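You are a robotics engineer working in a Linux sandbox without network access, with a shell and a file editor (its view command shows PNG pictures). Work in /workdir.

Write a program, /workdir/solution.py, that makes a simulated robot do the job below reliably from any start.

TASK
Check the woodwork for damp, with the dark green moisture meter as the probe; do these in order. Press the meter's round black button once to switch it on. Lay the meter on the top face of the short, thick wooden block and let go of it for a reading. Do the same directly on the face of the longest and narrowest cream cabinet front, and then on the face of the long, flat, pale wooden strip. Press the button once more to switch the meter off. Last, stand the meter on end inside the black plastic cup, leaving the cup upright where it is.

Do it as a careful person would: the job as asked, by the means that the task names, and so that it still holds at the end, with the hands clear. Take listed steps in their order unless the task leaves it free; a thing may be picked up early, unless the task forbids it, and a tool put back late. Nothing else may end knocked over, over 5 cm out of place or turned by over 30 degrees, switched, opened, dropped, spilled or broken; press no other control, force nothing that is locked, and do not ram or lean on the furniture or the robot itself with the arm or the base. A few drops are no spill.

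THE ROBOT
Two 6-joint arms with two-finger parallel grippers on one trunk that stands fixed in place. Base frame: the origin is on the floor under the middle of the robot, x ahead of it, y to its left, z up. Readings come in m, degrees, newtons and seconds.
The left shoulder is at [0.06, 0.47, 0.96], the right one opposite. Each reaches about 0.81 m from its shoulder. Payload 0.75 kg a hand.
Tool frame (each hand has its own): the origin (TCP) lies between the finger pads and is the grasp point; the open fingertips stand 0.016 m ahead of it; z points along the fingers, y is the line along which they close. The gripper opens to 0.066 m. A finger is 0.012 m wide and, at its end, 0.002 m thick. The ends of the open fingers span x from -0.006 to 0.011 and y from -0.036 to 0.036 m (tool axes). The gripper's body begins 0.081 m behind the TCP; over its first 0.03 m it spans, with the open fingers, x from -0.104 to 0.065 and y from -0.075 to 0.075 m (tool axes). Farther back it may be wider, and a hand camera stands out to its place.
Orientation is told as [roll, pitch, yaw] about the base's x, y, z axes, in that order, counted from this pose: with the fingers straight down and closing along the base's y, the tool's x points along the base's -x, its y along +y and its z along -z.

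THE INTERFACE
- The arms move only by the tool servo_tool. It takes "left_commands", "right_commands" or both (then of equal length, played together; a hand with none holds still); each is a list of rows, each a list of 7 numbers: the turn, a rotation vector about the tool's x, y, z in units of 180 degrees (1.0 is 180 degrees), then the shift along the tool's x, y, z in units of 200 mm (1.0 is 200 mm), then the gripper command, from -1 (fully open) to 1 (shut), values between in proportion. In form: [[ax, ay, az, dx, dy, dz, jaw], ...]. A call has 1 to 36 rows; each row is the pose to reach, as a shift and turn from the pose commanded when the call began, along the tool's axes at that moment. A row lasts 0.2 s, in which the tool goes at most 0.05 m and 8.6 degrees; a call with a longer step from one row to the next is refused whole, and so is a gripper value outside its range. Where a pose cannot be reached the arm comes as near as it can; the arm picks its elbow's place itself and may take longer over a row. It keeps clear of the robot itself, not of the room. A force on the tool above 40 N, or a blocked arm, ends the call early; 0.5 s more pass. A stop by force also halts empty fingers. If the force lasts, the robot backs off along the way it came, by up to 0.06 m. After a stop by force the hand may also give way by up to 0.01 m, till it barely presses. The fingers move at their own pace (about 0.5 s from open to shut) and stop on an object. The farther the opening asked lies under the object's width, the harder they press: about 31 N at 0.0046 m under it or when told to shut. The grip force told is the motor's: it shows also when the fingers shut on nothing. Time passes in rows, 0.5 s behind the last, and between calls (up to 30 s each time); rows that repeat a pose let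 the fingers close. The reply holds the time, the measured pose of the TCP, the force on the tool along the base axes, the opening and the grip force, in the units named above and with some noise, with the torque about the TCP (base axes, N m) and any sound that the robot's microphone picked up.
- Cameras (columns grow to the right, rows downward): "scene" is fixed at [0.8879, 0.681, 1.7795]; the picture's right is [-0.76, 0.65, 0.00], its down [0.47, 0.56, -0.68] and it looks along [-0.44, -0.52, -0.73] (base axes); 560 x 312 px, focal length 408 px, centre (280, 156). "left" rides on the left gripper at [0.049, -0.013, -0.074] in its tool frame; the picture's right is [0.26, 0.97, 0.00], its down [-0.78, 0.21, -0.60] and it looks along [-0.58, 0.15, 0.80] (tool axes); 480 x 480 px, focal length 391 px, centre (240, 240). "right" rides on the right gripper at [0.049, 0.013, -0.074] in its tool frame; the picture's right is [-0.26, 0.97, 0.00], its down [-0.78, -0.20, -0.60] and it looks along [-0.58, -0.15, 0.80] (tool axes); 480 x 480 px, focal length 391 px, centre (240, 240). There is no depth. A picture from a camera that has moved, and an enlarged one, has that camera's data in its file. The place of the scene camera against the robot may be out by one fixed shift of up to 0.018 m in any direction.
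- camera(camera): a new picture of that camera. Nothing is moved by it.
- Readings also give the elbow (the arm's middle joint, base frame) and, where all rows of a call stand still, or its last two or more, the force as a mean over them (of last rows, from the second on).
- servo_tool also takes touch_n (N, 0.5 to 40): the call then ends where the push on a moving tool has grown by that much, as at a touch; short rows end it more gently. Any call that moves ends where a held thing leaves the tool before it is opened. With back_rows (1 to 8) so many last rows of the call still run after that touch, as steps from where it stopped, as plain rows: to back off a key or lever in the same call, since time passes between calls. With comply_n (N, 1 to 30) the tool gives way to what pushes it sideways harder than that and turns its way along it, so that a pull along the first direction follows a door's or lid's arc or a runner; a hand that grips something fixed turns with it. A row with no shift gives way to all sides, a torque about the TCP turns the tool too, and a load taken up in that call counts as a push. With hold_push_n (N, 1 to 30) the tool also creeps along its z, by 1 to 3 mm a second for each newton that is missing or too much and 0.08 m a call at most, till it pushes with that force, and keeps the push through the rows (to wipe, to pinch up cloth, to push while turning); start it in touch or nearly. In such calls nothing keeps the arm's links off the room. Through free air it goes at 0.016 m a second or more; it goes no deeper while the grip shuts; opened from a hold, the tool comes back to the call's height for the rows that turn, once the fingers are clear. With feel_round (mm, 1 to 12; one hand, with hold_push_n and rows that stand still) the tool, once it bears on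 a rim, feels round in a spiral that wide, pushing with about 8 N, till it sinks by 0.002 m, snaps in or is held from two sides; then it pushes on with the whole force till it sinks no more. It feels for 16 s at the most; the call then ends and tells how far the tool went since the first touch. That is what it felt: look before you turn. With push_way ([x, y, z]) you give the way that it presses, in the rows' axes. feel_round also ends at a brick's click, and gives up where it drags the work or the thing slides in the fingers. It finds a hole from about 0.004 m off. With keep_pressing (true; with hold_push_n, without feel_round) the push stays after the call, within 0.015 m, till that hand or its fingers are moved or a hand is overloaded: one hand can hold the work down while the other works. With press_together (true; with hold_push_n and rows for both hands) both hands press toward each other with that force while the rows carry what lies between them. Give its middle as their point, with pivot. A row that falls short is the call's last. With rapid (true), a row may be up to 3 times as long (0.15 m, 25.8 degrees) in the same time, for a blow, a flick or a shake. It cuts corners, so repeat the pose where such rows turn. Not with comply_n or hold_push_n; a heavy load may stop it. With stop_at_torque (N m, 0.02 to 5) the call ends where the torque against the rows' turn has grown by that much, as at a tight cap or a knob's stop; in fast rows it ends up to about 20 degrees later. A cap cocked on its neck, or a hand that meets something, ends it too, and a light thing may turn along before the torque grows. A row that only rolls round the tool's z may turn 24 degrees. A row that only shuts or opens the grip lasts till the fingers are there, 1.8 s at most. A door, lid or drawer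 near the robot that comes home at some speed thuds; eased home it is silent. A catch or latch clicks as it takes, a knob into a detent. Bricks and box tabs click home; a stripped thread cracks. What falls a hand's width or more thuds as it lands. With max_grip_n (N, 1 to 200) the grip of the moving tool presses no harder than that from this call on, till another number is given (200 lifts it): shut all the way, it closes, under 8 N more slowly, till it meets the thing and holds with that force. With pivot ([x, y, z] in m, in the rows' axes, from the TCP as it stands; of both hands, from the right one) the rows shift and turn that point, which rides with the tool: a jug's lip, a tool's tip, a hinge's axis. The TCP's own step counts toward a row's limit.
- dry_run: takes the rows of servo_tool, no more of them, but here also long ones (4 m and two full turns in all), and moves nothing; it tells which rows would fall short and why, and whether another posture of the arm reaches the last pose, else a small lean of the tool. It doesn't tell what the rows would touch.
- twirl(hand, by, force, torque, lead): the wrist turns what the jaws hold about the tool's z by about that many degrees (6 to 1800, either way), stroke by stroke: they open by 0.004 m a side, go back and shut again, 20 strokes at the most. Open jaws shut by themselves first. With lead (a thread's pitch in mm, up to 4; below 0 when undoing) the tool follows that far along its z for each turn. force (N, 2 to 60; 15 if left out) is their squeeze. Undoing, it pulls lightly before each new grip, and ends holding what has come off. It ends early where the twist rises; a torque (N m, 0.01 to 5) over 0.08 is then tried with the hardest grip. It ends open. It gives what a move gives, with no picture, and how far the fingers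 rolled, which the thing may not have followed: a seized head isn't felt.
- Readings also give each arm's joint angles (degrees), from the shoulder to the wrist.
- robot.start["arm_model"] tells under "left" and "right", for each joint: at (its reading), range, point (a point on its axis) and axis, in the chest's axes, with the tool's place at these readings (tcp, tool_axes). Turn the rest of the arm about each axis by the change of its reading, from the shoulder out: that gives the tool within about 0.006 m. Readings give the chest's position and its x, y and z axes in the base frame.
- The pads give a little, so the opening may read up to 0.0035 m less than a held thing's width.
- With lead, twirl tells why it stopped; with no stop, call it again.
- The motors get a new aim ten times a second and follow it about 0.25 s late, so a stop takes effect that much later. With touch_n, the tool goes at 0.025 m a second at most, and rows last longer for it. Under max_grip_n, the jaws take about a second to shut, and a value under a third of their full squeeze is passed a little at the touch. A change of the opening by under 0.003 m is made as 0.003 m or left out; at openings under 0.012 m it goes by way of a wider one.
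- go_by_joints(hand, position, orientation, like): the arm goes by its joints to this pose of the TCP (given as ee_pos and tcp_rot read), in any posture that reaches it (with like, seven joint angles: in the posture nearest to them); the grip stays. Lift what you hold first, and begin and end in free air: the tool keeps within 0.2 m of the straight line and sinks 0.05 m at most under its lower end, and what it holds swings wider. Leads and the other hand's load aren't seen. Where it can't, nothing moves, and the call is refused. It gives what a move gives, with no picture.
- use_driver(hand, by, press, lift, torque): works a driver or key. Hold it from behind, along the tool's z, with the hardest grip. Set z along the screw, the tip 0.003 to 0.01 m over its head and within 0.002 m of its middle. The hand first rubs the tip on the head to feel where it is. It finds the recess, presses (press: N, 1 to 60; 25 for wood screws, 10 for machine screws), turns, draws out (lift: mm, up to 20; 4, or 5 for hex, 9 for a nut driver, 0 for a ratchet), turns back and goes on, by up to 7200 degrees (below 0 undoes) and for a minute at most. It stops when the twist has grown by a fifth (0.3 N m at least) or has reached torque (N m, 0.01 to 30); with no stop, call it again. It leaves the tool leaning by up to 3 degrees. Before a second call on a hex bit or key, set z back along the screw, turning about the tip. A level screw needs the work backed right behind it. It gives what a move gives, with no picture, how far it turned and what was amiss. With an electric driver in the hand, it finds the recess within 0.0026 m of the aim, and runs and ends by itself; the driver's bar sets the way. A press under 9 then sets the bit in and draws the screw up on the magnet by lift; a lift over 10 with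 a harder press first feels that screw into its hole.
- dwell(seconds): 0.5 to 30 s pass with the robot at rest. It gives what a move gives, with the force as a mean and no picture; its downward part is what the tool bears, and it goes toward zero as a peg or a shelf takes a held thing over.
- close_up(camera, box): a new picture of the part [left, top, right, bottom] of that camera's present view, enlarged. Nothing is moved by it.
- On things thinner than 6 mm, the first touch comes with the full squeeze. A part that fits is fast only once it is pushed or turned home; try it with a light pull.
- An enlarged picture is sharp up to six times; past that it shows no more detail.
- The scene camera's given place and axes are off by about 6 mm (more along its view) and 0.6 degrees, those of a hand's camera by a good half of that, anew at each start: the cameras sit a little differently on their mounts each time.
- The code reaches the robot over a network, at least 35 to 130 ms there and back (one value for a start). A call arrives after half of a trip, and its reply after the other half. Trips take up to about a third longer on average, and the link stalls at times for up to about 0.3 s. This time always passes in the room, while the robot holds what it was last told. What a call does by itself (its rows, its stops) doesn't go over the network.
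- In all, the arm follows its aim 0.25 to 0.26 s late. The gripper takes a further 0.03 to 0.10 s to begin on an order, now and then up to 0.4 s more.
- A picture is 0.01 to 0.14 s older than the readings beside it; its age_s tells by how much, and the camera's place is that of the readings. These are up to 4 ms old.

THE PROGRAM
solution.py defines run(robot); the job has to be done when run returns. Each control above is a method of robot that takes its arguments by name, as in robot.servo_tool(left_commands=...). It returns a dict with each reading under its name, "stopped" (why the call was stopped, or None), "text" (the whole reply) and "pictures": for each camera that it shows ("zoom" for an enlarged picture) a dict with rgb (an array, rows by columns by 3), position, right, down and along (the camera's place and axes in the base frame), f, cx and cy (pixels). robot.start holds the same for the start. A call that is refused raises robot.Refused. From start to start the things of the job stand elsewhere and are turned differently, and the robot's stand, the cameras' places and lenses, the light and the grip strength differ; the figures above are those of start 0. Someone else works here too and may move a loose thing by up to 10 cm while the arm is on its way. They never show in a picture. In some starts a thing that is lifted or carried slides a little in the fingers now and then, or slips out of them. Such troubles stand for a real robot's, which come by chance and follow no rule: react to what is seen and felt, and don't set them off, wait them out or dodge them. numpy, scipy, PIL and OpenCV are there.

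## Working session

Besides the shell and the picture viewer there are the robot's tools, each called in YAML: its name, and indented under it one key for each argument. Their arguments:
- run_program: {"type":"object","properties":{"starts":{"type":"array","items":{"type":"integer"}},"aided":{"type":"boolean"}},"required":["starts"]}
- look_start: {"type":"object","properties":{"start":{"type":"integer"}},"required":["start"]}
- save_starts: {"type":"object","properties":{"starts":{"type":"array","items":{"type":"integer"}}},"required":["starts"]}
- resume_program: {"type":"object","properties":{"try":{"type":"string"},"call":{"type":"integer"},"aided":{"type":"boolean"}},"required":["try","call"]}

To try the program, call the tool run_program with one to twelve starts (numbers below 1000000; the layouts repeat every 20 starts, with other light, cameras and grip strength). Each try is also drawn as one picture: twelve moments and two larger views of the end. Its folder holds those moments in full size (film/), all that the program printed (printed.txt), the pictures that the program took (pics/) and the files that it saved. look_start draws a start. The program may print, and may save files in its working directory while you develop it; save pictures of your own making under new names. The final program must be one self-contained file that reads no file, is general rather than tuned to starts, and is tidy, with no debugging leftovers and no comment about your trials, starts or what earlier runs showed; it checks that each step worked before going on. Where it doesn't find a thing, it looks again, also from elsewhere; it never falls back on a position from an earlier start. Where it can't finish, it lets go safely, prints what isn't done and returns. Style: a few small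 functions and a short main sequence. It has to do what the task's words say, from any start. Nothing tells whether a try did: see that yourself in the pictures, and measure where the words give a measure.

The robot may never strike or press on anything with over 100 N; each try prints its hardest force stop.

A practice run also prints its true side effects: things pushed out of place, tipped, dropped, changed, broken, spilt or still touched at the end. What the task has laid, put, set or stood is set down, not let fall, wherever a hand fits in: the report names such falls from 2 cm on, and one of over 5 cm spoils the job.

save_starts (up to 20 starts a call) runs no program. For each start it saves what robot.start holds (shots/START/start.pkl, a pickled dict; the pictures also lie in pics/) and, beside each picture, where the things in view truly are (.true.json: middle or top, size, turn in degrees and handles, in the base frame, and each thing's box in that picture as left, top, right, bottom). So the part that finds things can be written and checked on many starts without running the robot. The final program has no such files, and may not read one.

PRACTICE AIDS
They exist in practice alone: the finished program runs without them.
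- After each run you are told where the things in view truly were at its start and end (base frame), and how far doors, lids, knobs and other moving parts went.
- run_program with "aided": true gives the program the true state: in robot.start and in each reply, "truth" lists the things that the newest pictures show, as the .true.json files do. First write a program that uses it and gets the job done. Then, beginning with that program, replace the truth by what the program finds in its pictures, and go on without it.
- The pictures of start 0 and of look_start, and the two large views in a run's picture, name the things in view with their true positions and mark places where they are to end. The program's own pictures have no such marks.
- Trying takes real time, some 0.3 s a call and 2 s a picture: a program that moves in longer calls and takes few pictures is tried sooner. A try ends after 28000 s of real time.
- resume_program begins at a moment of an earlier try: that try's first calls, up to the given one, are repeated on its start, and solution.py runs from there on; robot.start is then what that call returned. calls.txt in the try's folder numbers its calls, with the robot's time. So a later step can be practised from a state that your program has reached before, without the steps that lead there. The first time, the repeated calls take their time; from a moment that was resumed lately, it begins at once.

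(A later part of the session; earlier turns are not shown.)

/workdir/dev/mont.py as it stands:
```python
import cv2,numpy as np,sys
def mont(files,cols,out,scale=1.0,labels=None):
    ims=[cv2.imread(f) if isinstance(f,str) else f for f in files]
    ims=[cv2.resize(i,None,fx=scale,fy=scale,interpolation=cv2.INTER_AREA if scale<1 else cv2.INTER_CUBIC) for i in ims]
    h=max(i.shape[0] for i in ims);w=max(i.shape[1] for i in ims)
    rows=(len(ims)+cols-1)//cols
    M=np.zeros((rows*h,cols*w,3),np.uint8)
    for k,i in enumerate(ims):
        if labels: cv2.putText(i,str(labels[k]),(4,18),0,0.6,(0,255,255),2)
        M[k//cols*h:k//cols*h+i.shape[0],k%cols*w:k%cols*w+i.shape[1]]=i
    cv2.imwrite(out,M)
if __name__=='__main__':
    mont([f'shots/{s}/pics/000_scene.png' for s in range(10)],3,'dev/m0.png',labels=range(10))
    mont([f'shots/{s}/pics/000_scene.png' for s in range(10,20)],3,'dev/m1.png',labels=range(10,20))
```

View /workdir/dev/m0.png

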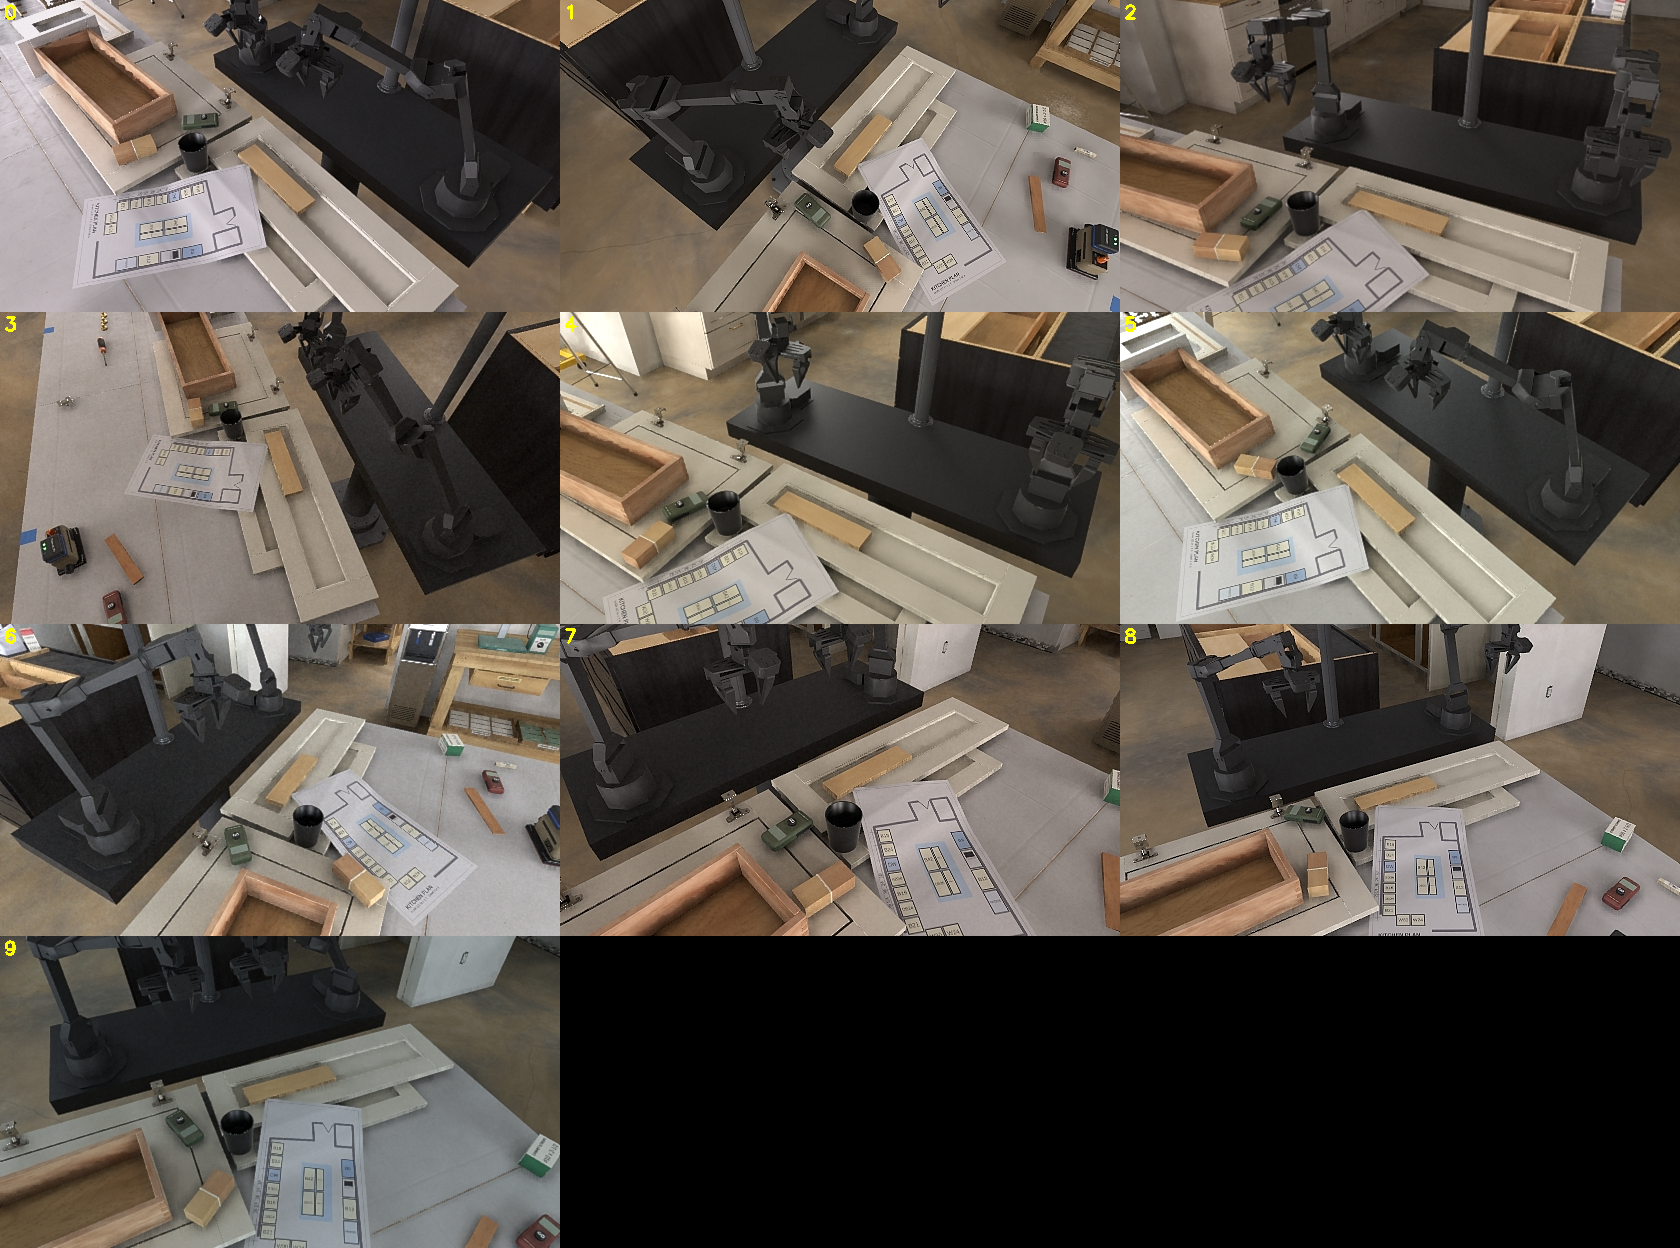

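View /workdir/dev/m1.png

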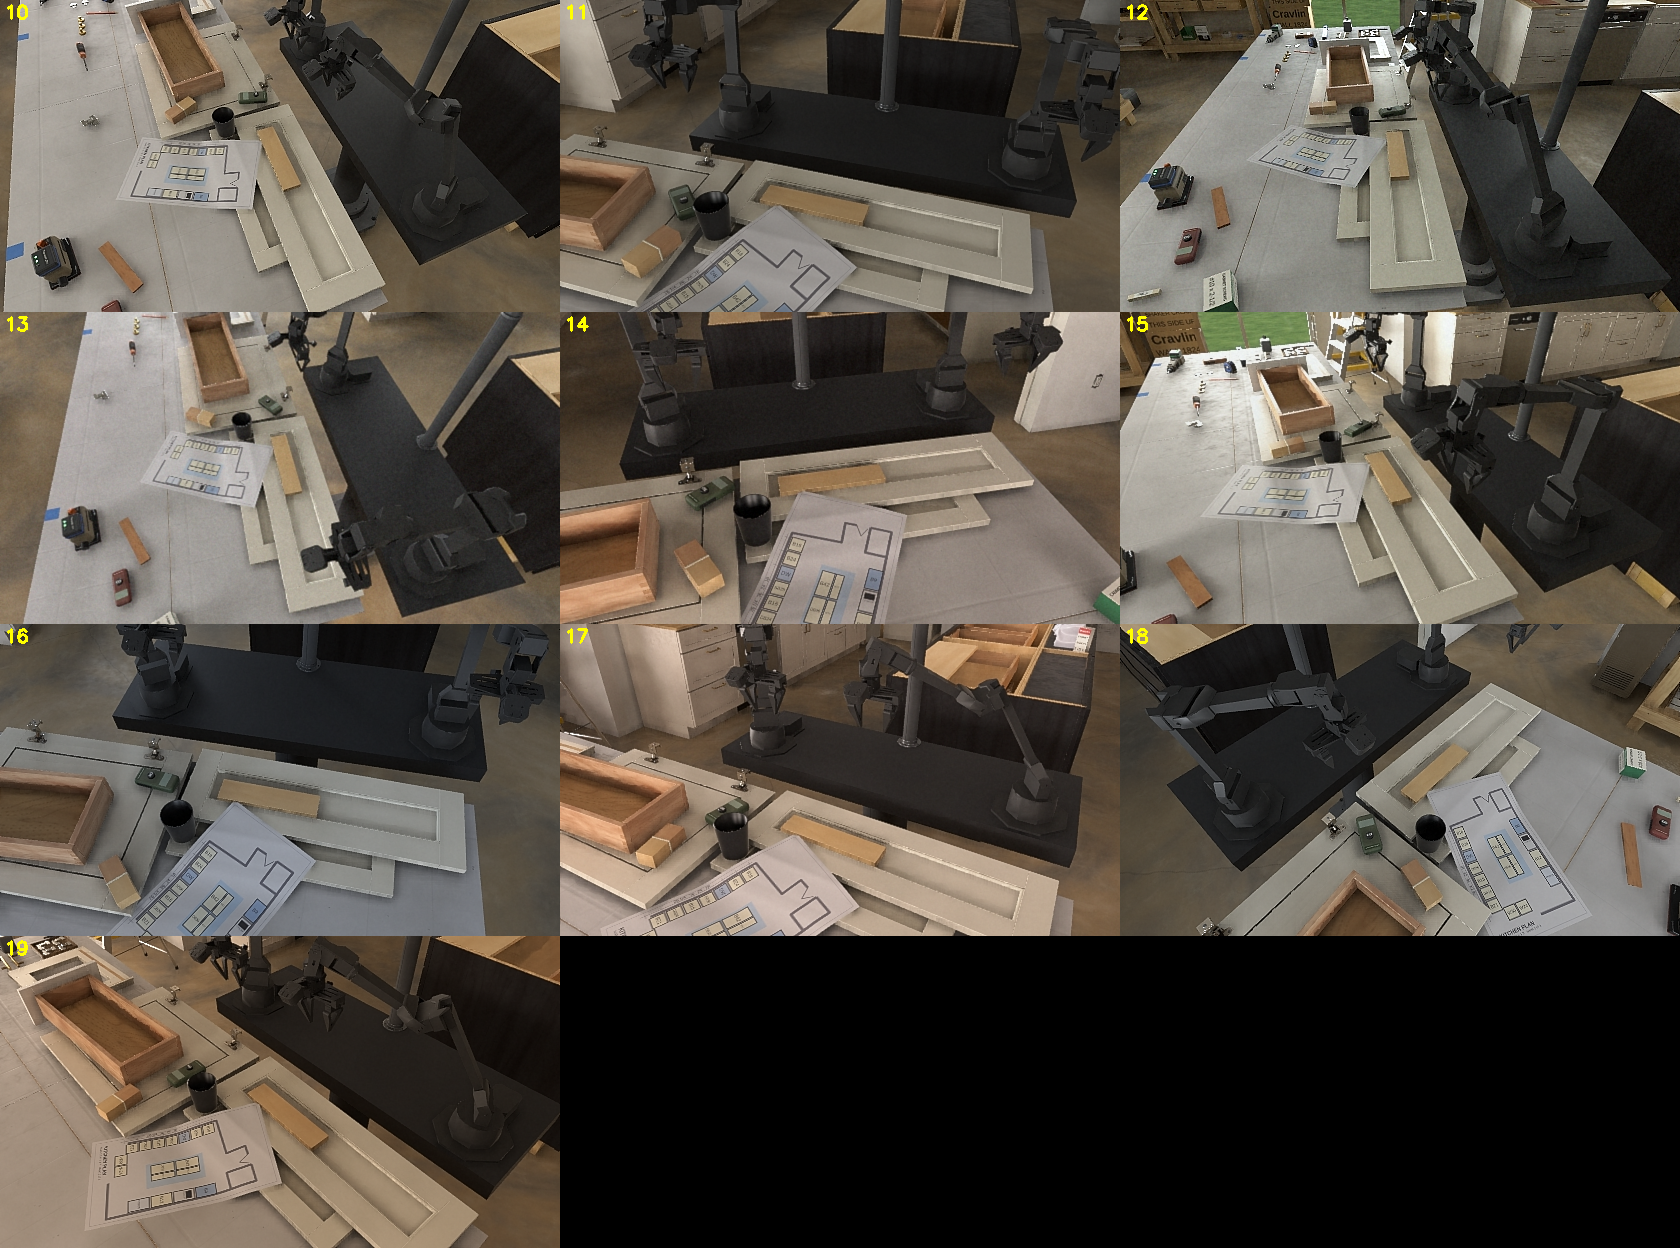

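```bash
cd /workdir; python3 -c "
import sys; sys.path.insert(0,'dev')
from mont import mont
mont([f'shots/{s}/pics/000_right.png' for s in range(12)],4,'dev/r0.png',labels=range(12))
mont([f'shots/{s}/pics/000_right.png' for s in range(12,20)],4,'dev/r1.png',labels=range(12,20))
"
```

```text
(no output)
```

View /workdir/dev/r0.png

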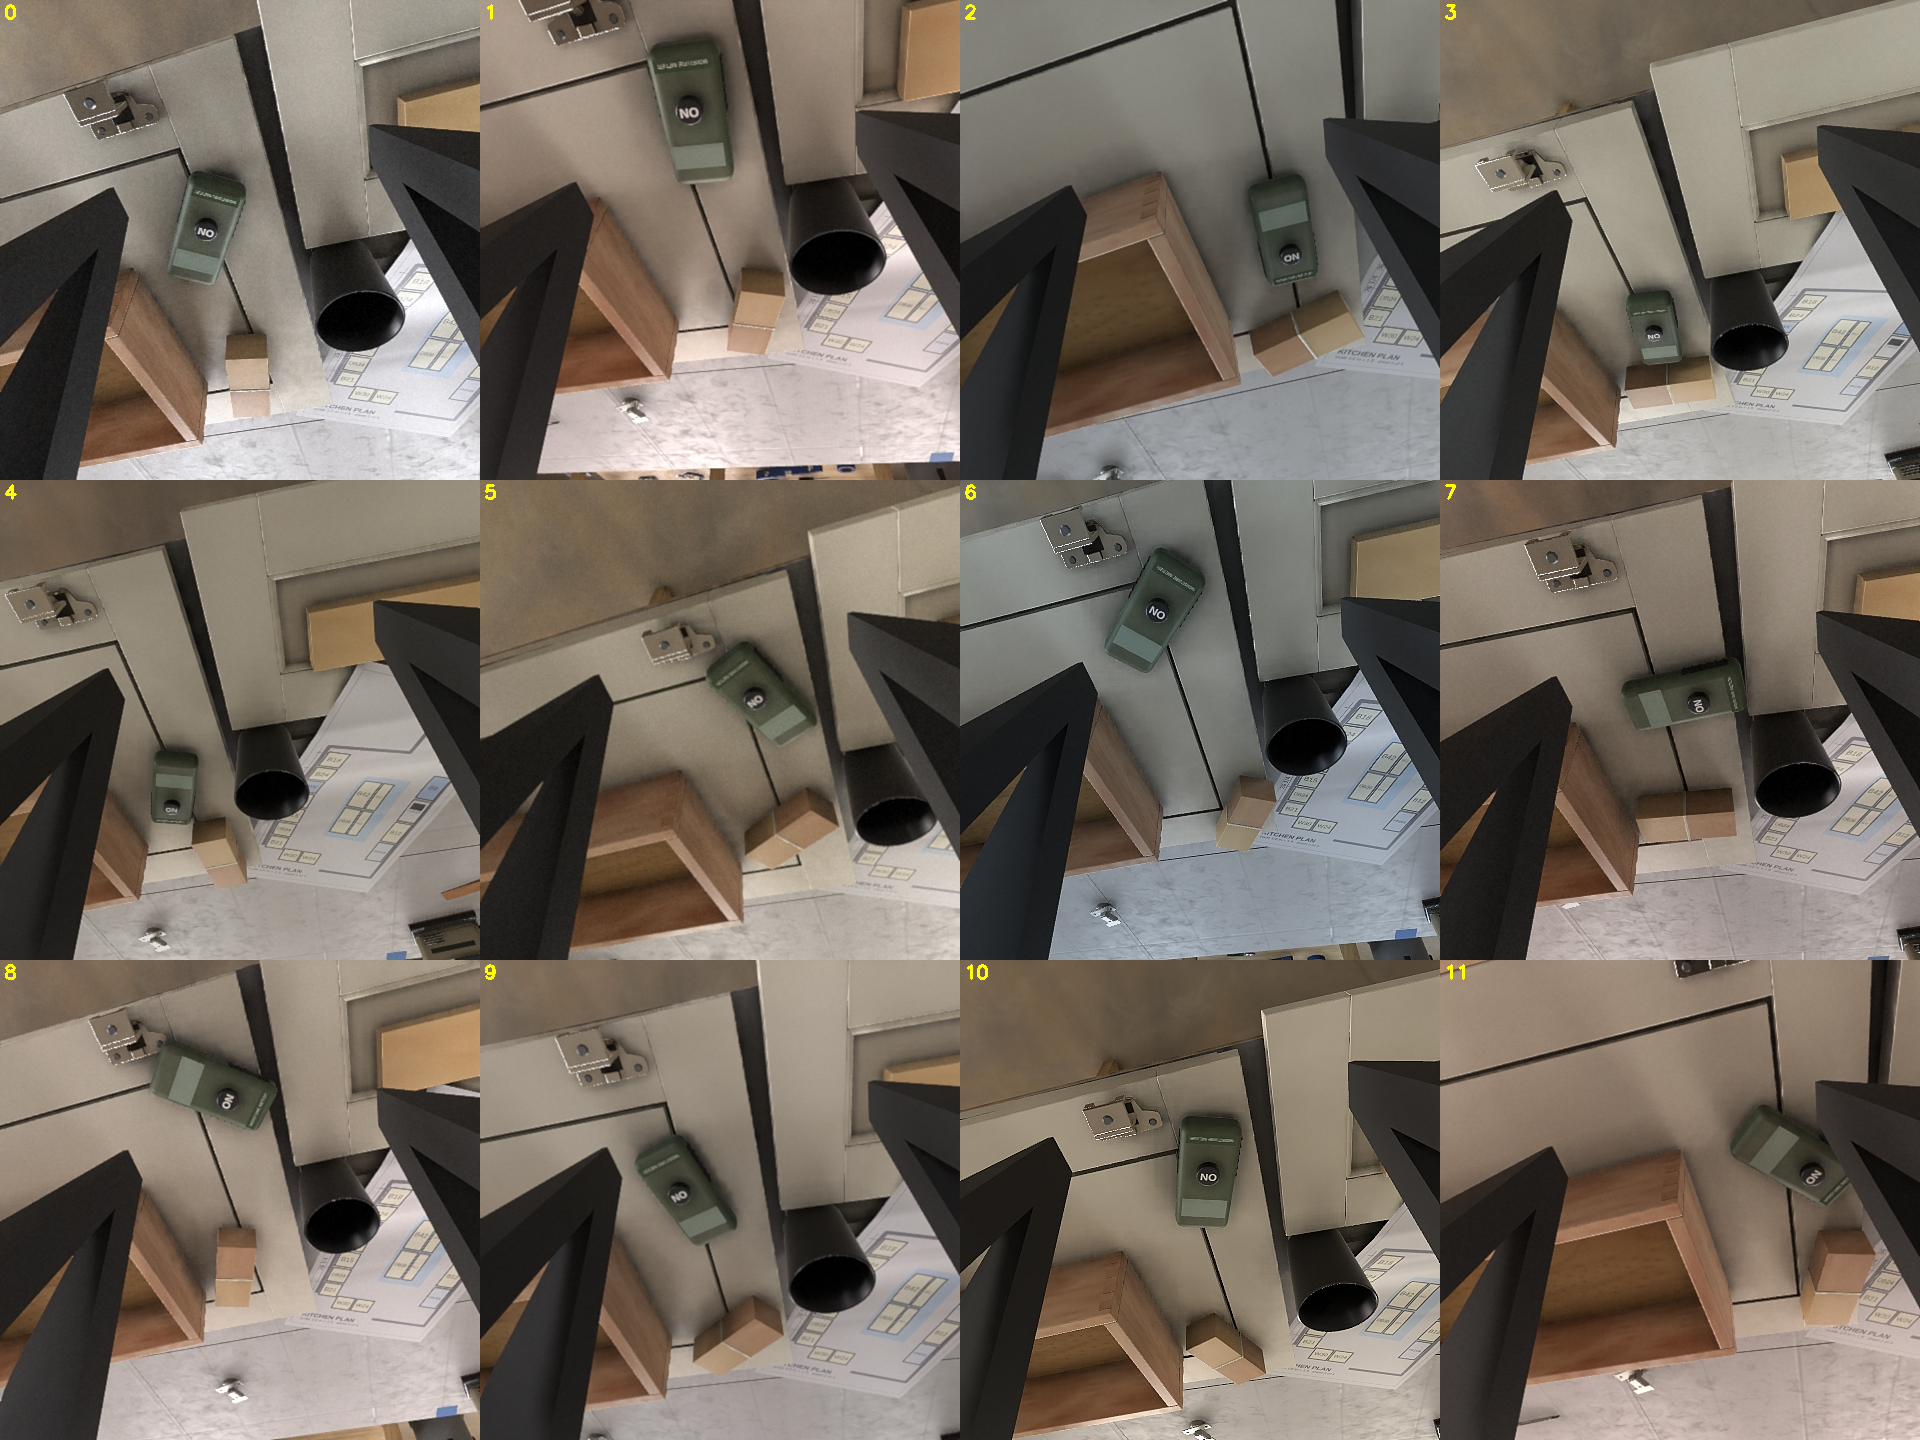

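```bash
cd /workdir; cat > dev/exp1.py <<'E'
import numpy as np, pickle, time
from scipy.spatial.transform import Rotation as Rot
R0=np.diag([-1.,1,-1])
LOG=[]
def pose(r,h): return np.array(r[h+'_ee_pos']), Rot.from_euler('xyz',r[h+'_tcp_rot'],degrees=True).as_matrix()@R0
def ori(az,tilt,spin=0):
    return Rot.from_euler('zyz',[spin,-tilt,az],degrees=True).as_matrix()@R0
class A:
    def __init__(s,robot): s.robot=robot; s.r=robot.start; s.jaw=-1
    def move(s,h,p,R,step=0.03,tag='',**k):
        p0,Rm=pose(s.r,h)
        d=Rm.T@(np.array(p)-p0); w=Rot.from_matrix(Rm.T@R).as_rotvec()
        n=int(max(1,np.ceil(np.linalg.norm(d)/step),np.ceil(np.degrees(np.linalg.norm(w))/6)))
        rows=[[*(w*(i+1)/n/np.pi),*(d*(i+1)/n/0.2),s.jaw] for i in range(n)]
        t=time.time()
        s.r=s.robot.servo_tool(**{h+'_commands':rows},**k)
        p1,R1=pose(s.r,h)
        print(tag,'dt %.2f'%(time.time()-t),'err',np.round((p1-p)*1000,1),np.round(np.degrees(Rot.from_matrix(R1@R.T).as_rotvec()),1),'F',s.r[h+'_force'],s.r[h+'_joint angles'],s.r['stopped'],list(s.r['pictures']))
        return s.r
def run(robot):
    a=A(robot)
    LOG.append(dict(robot.start))
    poses=[((0.40,-0.25,1.05),ori(0,0)),((0.45,-0.25,1.0),ori(30,0)),((0.45,-0.25,1.0),ori(30,0,90)),((0.45,-0.25,1.0),ori(30,0,-60)),((0.5,-0.25,1.05),ori(30,25)),((0.6,-0.25,1.02),ori(20,35)),((0.40,-0.1,1.05),ori(50,20)),((0.40,-0.25,1.05),ori(0,0))]
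    for k,(p,R) in enumerate(poses):
        for i in range(3):
            r=a.move('right',p,R,tag=f'{k}.{i}')
            if k==0 and i==0: print(r['text']); print(r.keys())
        t=time.time()
        r=robot.camera(camera='right')
        if k==0: print(r['text'],r.keys())
        print('cam',time.time()-t)
        LOG.append({**a.r,**r})
    r=robot.close_up(camera='scene',box=[160,95,240,175]); print(r['text']); LOG.append(r)
    print({k:v for k,v in r['pictures']['zoom'].items() if k!='rgb'}, r['pictures']['zoom']['rgb'].shape)
    print(robot.dry_run(right_commands=[[0,0,0,-2.0,0,0,-1]]))
    pickle.dump(LOG,open('log.pkl','wb'))
E
cp dev/exp1.py solution.py
```

```text
(no output)
```

run_program:
  starts: [0]
  aided: true

```text
start 0: the program ran to its end; ended at 37 s after 34 calls; force stops 0; side effects: none; picture: runs/002_start0/film.png
truly, at the start (base frame, m): moisture meter button middle [0.445, -0.248, 0.889], slid to -0.0 (shut 0.0, open 0.004); moisture meter middle [0.457, -0.256, 0.871], turned -123.0 degrees; glued corner block middle [0.682, -0.27, 0.877], turned -12.0 degrees; narrow cabinet front middle [0.405, 0.228, 0.848], turned 88.0 degrees; maple stile middle [0.418, 0.08, 0.859], turned 89.0 degrees; black plastic cup middle [0.555, -0.129, 0.887], turned 90.0 degrees; right hinge arm middle [0.316, -0.289, 0.89], turned to -0.0 degrees (shut 0.0, open 80.0); short cabinet front middle [0.471, 0.142, 0.829], turned 89.0 degrees
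truly, at the end (base frame, m): moisture meter button middle [0.445, -0.248, 0.889], slid to -0.0 (shut 0.0, open 0.004); moisture meter middle [0.457, -0.256, 0.871], turned -123.0 degrees; glued corner block middle [0.682, -0.27, 0.877], turned -12.0 degrees; narrow cabinet front middle [0.405, 0.228, 0.848], turned 88.0 degrees; maple stile middle [0.418, 0.08, 0.859], turned 89.0 degrees; black plastic cup middle [0.555, -0.129, 0.887], turned 90.0 degrees; right hinge arm middle [0.316, -0.289, 0.89], turned to -0.0 degrees (shut 0.0, open 80.0); hinged cabinet front middle [0.553, -0.485, 0.85], turned 91.0 degrees; short cabinet front middle [0.471, 0.142, 0.829], turned 89.0 degrees
truly, parts that move: moisture meter button slides from 0 (shut) to 4 (open) mm: -0 at the start, -0 to -0 on the way, -0 at the end; right hinge arm turns from 0 (shut) to 80 (open) degrees: -0 at the start, -0 to -0 on the way, -0 at the end; left hinge arm turns from 0 (shut) to 80 (open) degrees: -0 at the start, -0 to -0 on the way, -0 at the end
one []
cam 0.6129162311553955
7.0 dt 1.40 err [3.1 4.  3.7] [ 1.4 -0.9  0.3] F [14.4, 9.9, 3.4] [32.8, 8.8, 0.0, 80.1, 0.8, 89.7, 32.4] None []
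7.1 dt 0.45 err [-0.4 -0.2  2.6] [ 0.3  0.2 -0. ] F [10.8, 8.1, 3.7] [32.7, 8.7, 0.0, 80.3, 0.4, 90.9, 32.6] None []
7.2 dt 0.55 err [-0.7 -2.5 -0.9] [-0.3  0.3 -0.2] F [13.7, 9.2, 5.9] [32.7, 8.7, 0.0, 81.0, -0.1, 90.7, 32.9] None []
cam 0.372236967086792
3.90 times; it has an f, cx and cy of its own
{'position': array([0.8879, 0.681 , 1.7795]), 'right': array([-0.7641,  0.6451,  0.    ]), 'down': array([ 0.4714,  0.5584, -0.6826]), 'along': array([-0.4404, -0.5216, -0.7308]), 'f': 1593.2, 'cx': 592.0, 'cy': 237.9, 'age_s': 0.118} (312, 560, 3)
{'stopped': None, 'text': 'right hand would fall short: row 1 (row 1: the arm is stretched; short by 0.254 m and 0.0 degrees; no clear posture reaches the last pose from here)', 'right hand would fall short': 'row 1 (row 1: the arm is stretched; short by 0.254 m and 0.0 degrees; no clear posture reaches the last pose from here)', 'truth': [{'name': 'moisture meter button', 'centre': [0.445, -0.248, 0.889], 'handles': [[0.445, -0.248, 0.893]], 'moves': 'slides', 'axis': [0.0, 0.0, -1.0], 'now': -0.0, 'shut_open': [0.0, 0.004]}, {'name': 'moisture meter', 'centre': [0.457, -0.256, 0.871], 'size': [0.055, 0.12, 0.026], 'yaw': -123.0, 'tilt': 0, 'foot_top_z': [0.858, 0.884]}, {'name': 'glued corner block', 'centre': [0.682, -0.27, 0.877], 'size': [0.12, 0.05, 0.038], 'yaw': -12.0, 'tilt': 0, 'foot_top_z': [0.858, 0.896]}, {'name': 'narrow cabinet front', 'centre': [0.405, 0.228, 0.848], 'size': [0.775, 0.24, 0.019], 'yaw': 88.0, 'tilt': 0, 'foot_top_z': [0.839, 0.858]}, {'name': 'maple stile', 'centre': [0.418, 0.08, 0.859], 'size': [0.28, 0.066, 0.019], 'yaw': 89.0, 'tilt': 0, 'foot_top_z': [0.85, 0.869]}, {'name': 'black plastic cup', 'centre': [0.555, -0.129, 0.887], 'size': [0.084, 0.082, 0.095], 'yaw': 90.0, 'tilt': 0, 'foot_top_z':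 [0.839, 0.934]}, {'name': 'right hinge arm', 'centre': [0.316, -0.289, 0.89], 'handles': [[0.318, -0.289, 0.898]], 'moves': 'turns', 'axis': [-0.01, 1.0, 0.0], 'pivot': [0.326, -0.289, 0.863], 'now': -0.0, 'shut_open': [0.0, 80.0]}, {'name': 'hinged cabinet front', 'centre': [0.553, -0.485, 0.85], 'size': [0.615, 0.5, 0.022], 'yaw': 91.0, 'tilt': 0, 'foot_top_z': [0.839, 0.861]}, {'name': 'short cabinet front', 'centre': [0.471, 0.142, 0.829], 'size': [0.595, 0.305, 0.019], 'yaw': 89.0, 'tilt': 0, 'foot_top_z': [0.82, 0.839]}], 'pictures': {}}
```

```bash
cd /workdir; ls -R runs/002_start0 | head -60; cat runs/002_start0/printed.txt; cat runs/002_start0/calls.txt | head -12
```

```text
runs/002_start0:
calls.txt
film
film.png
log.pkl
pics
printed.txt
solution.py

runs/002_start0/film:
00_0s.png
01_5s.png
02_5s.png
03_11s.png
04_18s.png
05_18s.png
06_24s.png
07_24s.png
08_30s.png
09_36s.png
10_36s.png
11_37s.png

runs/002_start0/pics:
000_left.json
000_left.png
000_right.json
000_right.png
000_scene.json
000_scene.png
004_right.json
004_right.png
009_right.json
009_right.png
014_right.json
014_right.png
019_right.json
019_right.png
024_right.json
024_right.png
028_right.json
028_right.png
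033_right.json
033_right.png
038_right.json
038_right.png
039_zoom.json
039_zoom.png
0.0 dt 0.92 err [0.3 2.8 7.2] [ 0.4 -0.4  0.2] F [1.8, 1.4, 6.5] [33.2, 8.9, 0.0, 79.3, 0.1, 91.3, 32.9] None []
t: 1.6
left_ee_pos: [0.2796, 0.0782, 1.1205]
left_tcp_rot: [0.5, 0.3, -0.1]
left_force: [-2.9, 5.9, -6.1]
left_moment: [-0.24, -0.26, 0.03]
left_gripper_width: 0.066
left_grip_force: 0.2
left_joint angles: [60.7, 22.8, 0.0, 46.4, 0.0, 111.5, 60.6]
left_elbow: [0.144, 0.321, 1.2139]
right_ee_pos: [0.4003, -0.2472, 1.0572]
right_tcp_rot: [0.4, -0.4, 0.2]
right_force: [1.8, 1.4, 6.5]
right_moment: [-0.28, 0.22, -0.06]
right_gripper_width: 0.066
right_grip_force: 0.1
right_joint angles: [33.2, 8.9, 0.0, 79.3, 0.1, 91.3, 32.9]
right_elbow: [0.148, -0.4131, 1.2471]
right joints allow a turn about the tool's z of: [140.0, -200.0]
chest position: [-0.0001, -0.0001, 0.9599]
chest axes: [[1.0, 0.0, 0.0], [0.0, 1.0, 0.0], [0.0, 0.0, 1.0]]
dict_keys(['stopped', 'text', 't', 'left_ee_pos', 'left_tcp_rot', 'left_force', 'left_moment', 'left_gripper_width', 'left_grip_force', 'left_joint angles', 'left_elbow', 'right_ee_pos', 'right_tcp_rot', 'right_force', 'right_moment', 'right_gripper_width', 'right_grip_force', 'right_joint angles', 'right_elbow', "right joints allow a turn about the tool's z of", 'chest position', 'chest axes', 'truth', 'pictures'])
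0.1 dt 0.46 err [ 0.5 -0.8 -2.2] [ 0.1  0.1 -0. ] F [2.3, 3.0, 6.8] [32.7, 8.9, 0.0, 81.0, 0.2, 90.2, 32.6] None []
0.2 dt 0.44 err [ 0.4 -0.9 -2.7] [ 0.1  0.2 -0. ] F [1.6, 1.2, 2.4] [32.7, 8.9, 0.0, 81.1, 0.2, 90.1, 32.6] None []
taken dict_keys(['stopped', 'text', 'taken', 'truth', 'pictures'])
cam 0.46636223793029785
1.0 dt 1.05 err [-5.1 -2.7 -0.8] [-0.6  0.4 -0.3] F [-13.6, -7.7, -3.0] [29.6, 17.3, 0.0, 78.5, -0.3, 84.9, -0.2] None []
1.1 dt 0.64 err [ 0.9 -1.  -0.1] [-0.1 -0.3  0.2] F [-15.0, -7.1, -4.0] [29.4, 17.9, 0.0, 77.4, -0.2, 84.6, -0.9] None []
1.2 dt 0.49 err [2.3 0.6 0.1] [ 0.2 -0.3  0.2] F [-15.4, -8.8, -6.0] [29.4, 18.2, 0.0, 77.0, 0.0, 84.6, -0.9] None []
cam 0.44210386276245117
2.0 dt 1.98 err [1.3 0.8 0.9] [ 0.2  0.3 -0.5] F [-8.8, -3.9, -3.8] [29.3, 18.3, 0.0, 76.5, 0.3, 85.3, -90.3] None []
2.1 dt 0.59 err [ 1.   0.4 -0.9] [ 0.2  0.3 -0.2] F [8.5, 3.3, 6.4] [29.3, 18.4, 0.0, 76.9, 0.2, 85.0, -90.5] None []
2.2 dt 0.45 err [ 0.1 -0.7 -4.2] [-0.5  0.3  0.1] F [11.9, 5.0, 6.2] [29.5, 18.4, 0.0, 77.4, -0.3, 84.7, -90.6] None []
cam 0.494556188583374
3.0 dt 4.45 err [-0.4  0.6 -4.3] [-0.2  0.2  0.7] F [13.7, 7.4, 3.4] [29.6, 18.3, 0.0, 77.6, 0.0, 84.5, 58.9] None []
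3.1 dt 0.61 err [-1.5  0.3 -4.1] [-0.3  0.6 -0.1] F [-2.6, -0.7, -7.7] [29.6, 18.3, 0.0, 77.6, 0.1, 84.9, 59.6] None []
3.2 dt 0.45 err [-1.1 -0.2 -2.7] [-0.3  0.5 -0.2] F [4.7, 5.2, -4.5] [29.5, 18.1, 0.0, 77.5, 0.0, 84.9, 59.6] None []
cam 0.46825361251831055
4.0 dt 1.53 err [0.3 0.5 4.6] [ 0.5 -0.7 -0.2] F [15.2, 8.6, 5.2] [25.8, 9.0, 0.0, 83.4, 2.1, 61.9, -4.6] None []
4.1 dt 0.44 err [ 0.1 -0.6  4.5] [ 0.6 -0.5 -0.1] F [6.8, 4.3, 1.2] [25.7, 9.0, 0.0, 83.4, 2.4, 62.0, -4.9] None []
4.2 dt 0.60 err [ 0.5 -1.7  4.3] [ 0.1 -0.6  0. ] F [4.8, 2.0, 0.1] [25.7, 9.0, 0.0, 83.4, 1.8, 62.1, -4.8] None []
cam 0.6633346080780029
5.0 dt 1.09 err [-5.8  1.6  4.2] [-0.4  0.7  0.7] F [-15.7, -5.7, -3.1] [23.0, 22.0, 0.0, 73.1, -1.8, 50.8, 3.0] None []
5.1 dt 0.62 err [2.9 0.9 2.8] [ 0.3 -0.8 -0.2] F [-4.0, -0.4, 3.5] [22.7, 22.7, 0.0, 72.9, -2.3, 48.6, 3.9] None []
5.2 dt 0.66 err [ 2.1 -0.3 -0.2] [ 0.2 -0.4 -0.2] F [3.9, 1.3, 4.0] [22.6, 22.7, 0.0, 73.3, -2.1, 48.6, 3.7] None []
cam 0.5762331485748291
6.0 dt 1.35 err [  1.2  -2.2 -15.9] [-1.6  1.2 -0.5] F [-2.1, -2.9, -8.2] [46.9, 16.0, 0.0, 75.4, 0.8, 70.6, -2.9] None []
6.1 dt 0.72 err [-0.2 -0.5 -4.8] [-0.7  0.6 -0.2] F [2.8, 1.2, -6.1] [47.0, 15.3, 0.0, 74.6, 0.9, 71.0, -2.9] None []
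6.2 dt 0.45 err [-1.2  0.9  0.7] [0.1 0.  0.6] F [4.3, 5.8, -2.8] [47.1, 14.8, 0.0, 74.5, 1.3, 70.7, -3.8] None []
cam 0.6129162311553955
7.0 dt 1.40 err [3.1 4.  3.7] [ 1.4 -0.9  0.3] F [14.4, 9.9, 3.4] [32.8, 8.8, 0.0, 80.1, 0.8, 89.7, 32.4] None []
7.1 dt 0.45 err [-0.4 -0.2  2.6] [ 0.3  0.2 -0. ] F [10.8, 8.1, 3.7] [32.7, 8.7, 0.0, 80.3, 0.4, 90.9, 32.6] None []
7.2 dt 0.55 err [-0.7 -2.5 -0.9] [-0.3  0.3 -0.2] F [13.7, 9.2, 5.9] [32.7, 8.7, 0.0, 81.0, -0.1, 90.7, 32.9] None []
cam 0.372236967086792
3.90 times; it has an f, cx and cy of its own
{'position': array([0.8879, 0.681 , 1.7795]), 'right': array([-0.7641,  0.6451,  0.    ]), 'down': array([ 0.4714,  0.5584, -0.6826]), 'along': array([-0.4404, -0.5216, -0.7308]), 'f': 1593.2, 'cx': 592.0, 'cy': 237.9, 'age_s': 0.118} (312, 560, 3)
{'stopped': None, 'text': 'right hand would fall short: row 1 (row 1: the arm is stretched; short by 0.254 m and 0.0 degrees; no clear posture reaches the last pose from here)', 'right hand would fall short': 'row 1 (row 1: the arm is stretched; short by 0.254 m and 0.0 degrees; no clear posture reaches the last pose from here)', 'truth': [{'name': 'moisture meter button', 'centre': [0.445, -0.248, 0.889], 'handles': [[0.445, -0.248, 0.893]], 'moves': 'slides', 'axis': [0.0, 0.0, -1.0], 'now': -0.0, 'shut_open': [0.0, 0.004]}, {'name': 'moisture meter', 'centre': [0.457, -0.256, 0.871], 'size': [0.055, 0.12, 0.026], 'yaw': -123.0, 'tilt': 0, 'foot_top_z': [0.858, 0.884]}, {'name': 'glued corner block', 'centre': [0.682, -0.27, 0.877], 'size': [0.12, 0.05, 0.038], 'yaw': -12.0, 'tilt': 0, 'foot_top_z': [0.858, 0.896]}, {'name': 'narrow cabinet front', 'centre': [0.405, 0.228, 0.848], 'size': [0.775, 0.24, 0.019], 'yaw': 88.0, 'tilt': 0, 'foot_top_z': [0.839, 0.858]}, {'name': 'maple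 stile', 'centre': [0.418, 0.08, 0.859], 'size': [0.28, 0.066, 0.019], 'yaw': 89.0, 'tilt': 0, 'foot_top_z': [0.85, 0.869]}, {'name': 'black plastic cup', 'centre': [0.555, -0.129, 0.887], 'size': [0.084, 0.082, 0.095], 'yaw': 90.0, 'tilt': 0, 'foot_top_z': [0.839, 0.934]}, {'name': 'right hinge arm', 'centre': [0.316, -0.289, 0.89], 'handles': [[0.318, -0.289, 0.898]], 'moves': 'turns', 'axis': [-0.01, 1.0, 0.0], 'pivot': [0.326, -0.289, 0.863], 'now': -0.0, 'shut_open': [0.0, 80.0]}, {'name': 'hinged cabinet front', 'centre': [0.553, -0.485, 0.85], 'size': [0.615, 0.5, 0.022], 'yaw': 91.0, 'tilt': 0, 'foot_top_z': [0.839, 0.861]}, {'name': 'short cabinet front', 'centre': [0.471, 0.142, 0.829], 'size': [0.595, 0.305, 0.019], 'yaw': 89.0, 'tilt': 0, 'foot_top_z': [0.82, 0.839]}], 'pictures': {}}
1 1.6 s servo_tool
2 2.5 s servo_tool
3 3.3 s servo_tool
4 3.4 s camera
5 5.2 s servo_tool
6 6.1 s servo_tool
7 6.9 s servo_tool
8 7.0 s camera
9 10.7 s servo_tool
10 11.5 s servo_tool
11 12.3 s servo_tool
12 12.4 s camera
```

View /workdir/runs/002_start0/film.png

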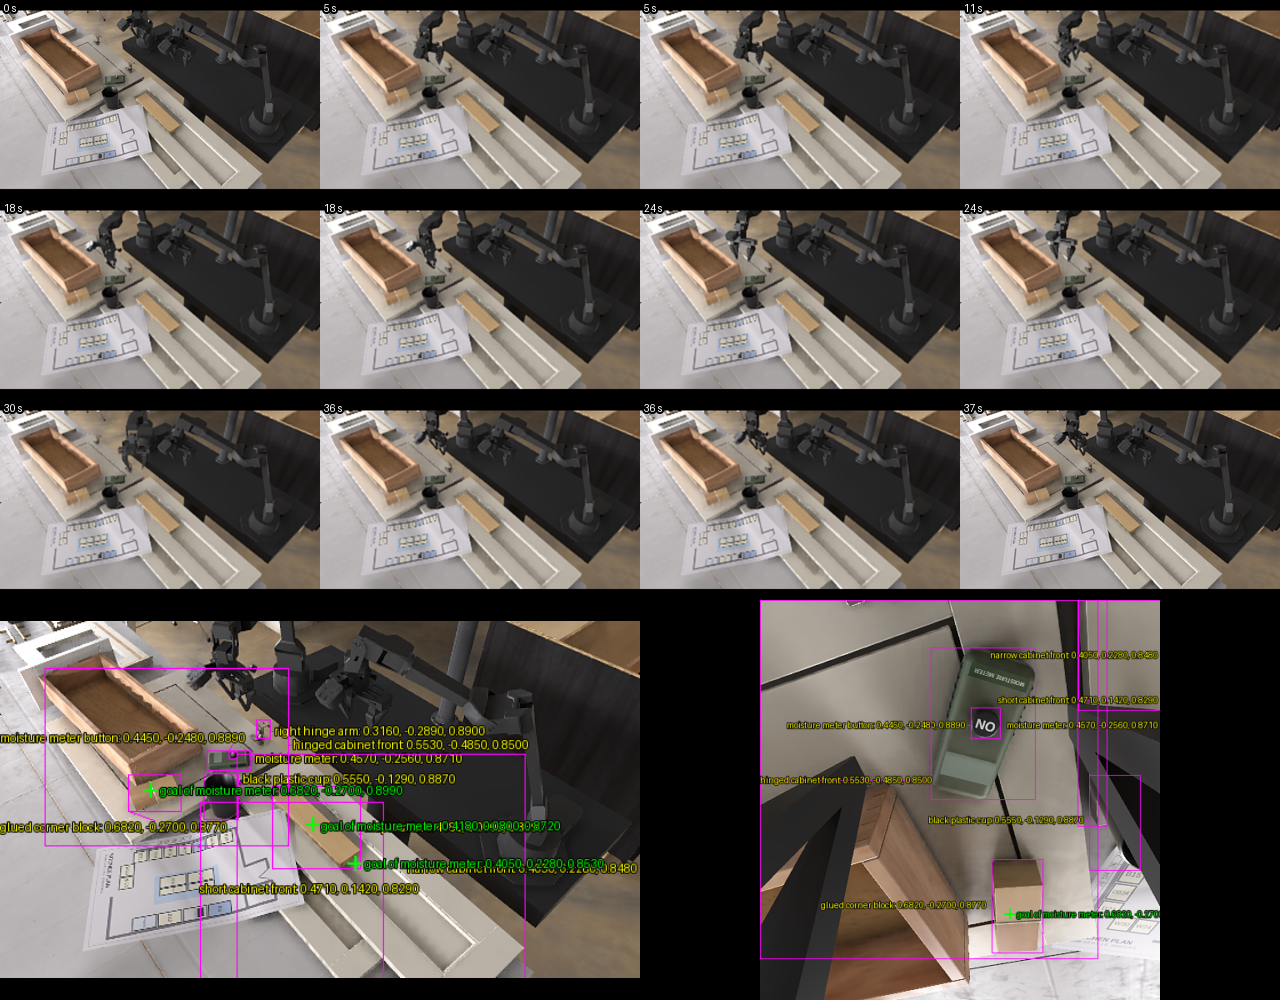

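```bash
cd /workdir; cat > dev/util.py <<'E'
import numpy as np,cv2,json,pickle
from scipy.spatial.transform import Rotation as Rot
def camR(p): return np.array([p['right'],p['down'],p['along']],float)
def proj(p,X):
    c=(np.asarray(X)-np.array(p['position']))@camR(p).T
    return np.stack([p['cx']+p['f']*c[...,0]/c[...,2],p['cy']+p['f']*c[...,1]/c[...,2]],-1),c[...,2]
def corners(t):
    s=np.array(t['size'])/2; R=Rot.from_euler('z',t['yaw'],degrees=True).as_matrix()
    return np.array([[i,j,k] for i in(-1,1) for j in(-1,1) for k in(-1,1)])*s@R.T+t['centre']
def line3(im,p,a,b,col):
    X=np.linspace(a,b,30); uv,z=proj(p,X)
    for i in range(29):
        if z[i]>.02 and z[i+1]>.02 and np.abs(uv[i:i+2]).max()<5000: cv2.line(im,tuple(np.round((uv[i]-.5)*8).astype(int)),tuple(np.round((uv[i+1]-.5)*8).astype(int)),col,1,cv2.LINE_AA,3)
def overlay(p,truth):
    im=cv2.cvtColor(p['rgb'],cv2.COLOR_RGB2BGR).copy()
    for t in truth:
        if 'size' not in t: continue
        if 'cup' in t['name']:
            a=np.linspace(0,2*np.pi,25); X=np.c_[.042*np.cos(a)+t['centre'][0],.042*np.sin(a)+t['centre'][1],a*0+t['foot_top_z'][1]]
            for i in range(24): line3(im,p,X[i],X[i+1],(0,255,0))
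            continue
        C=corners(t)
        for i,j in ((1,3),(3,7),(7,5),(5,1),(0,1),(2,3),(4,5),(6,7)): line3(im,p,C[i],C[j],(0,0,255))
    return im
E
python3 -c "
import sys; sys.path.insert(0,'dev')
from util import *; from mont import mont
L=pickle.load(open('runs/002_start0/log.pkl','rb'))
ims=[overlay(r['pictures']['right'],r['truth']) for r in L[:9]]
mont(ims,3,'dev/o.png',labels=range(9))
"
```

```text
(no output)
```

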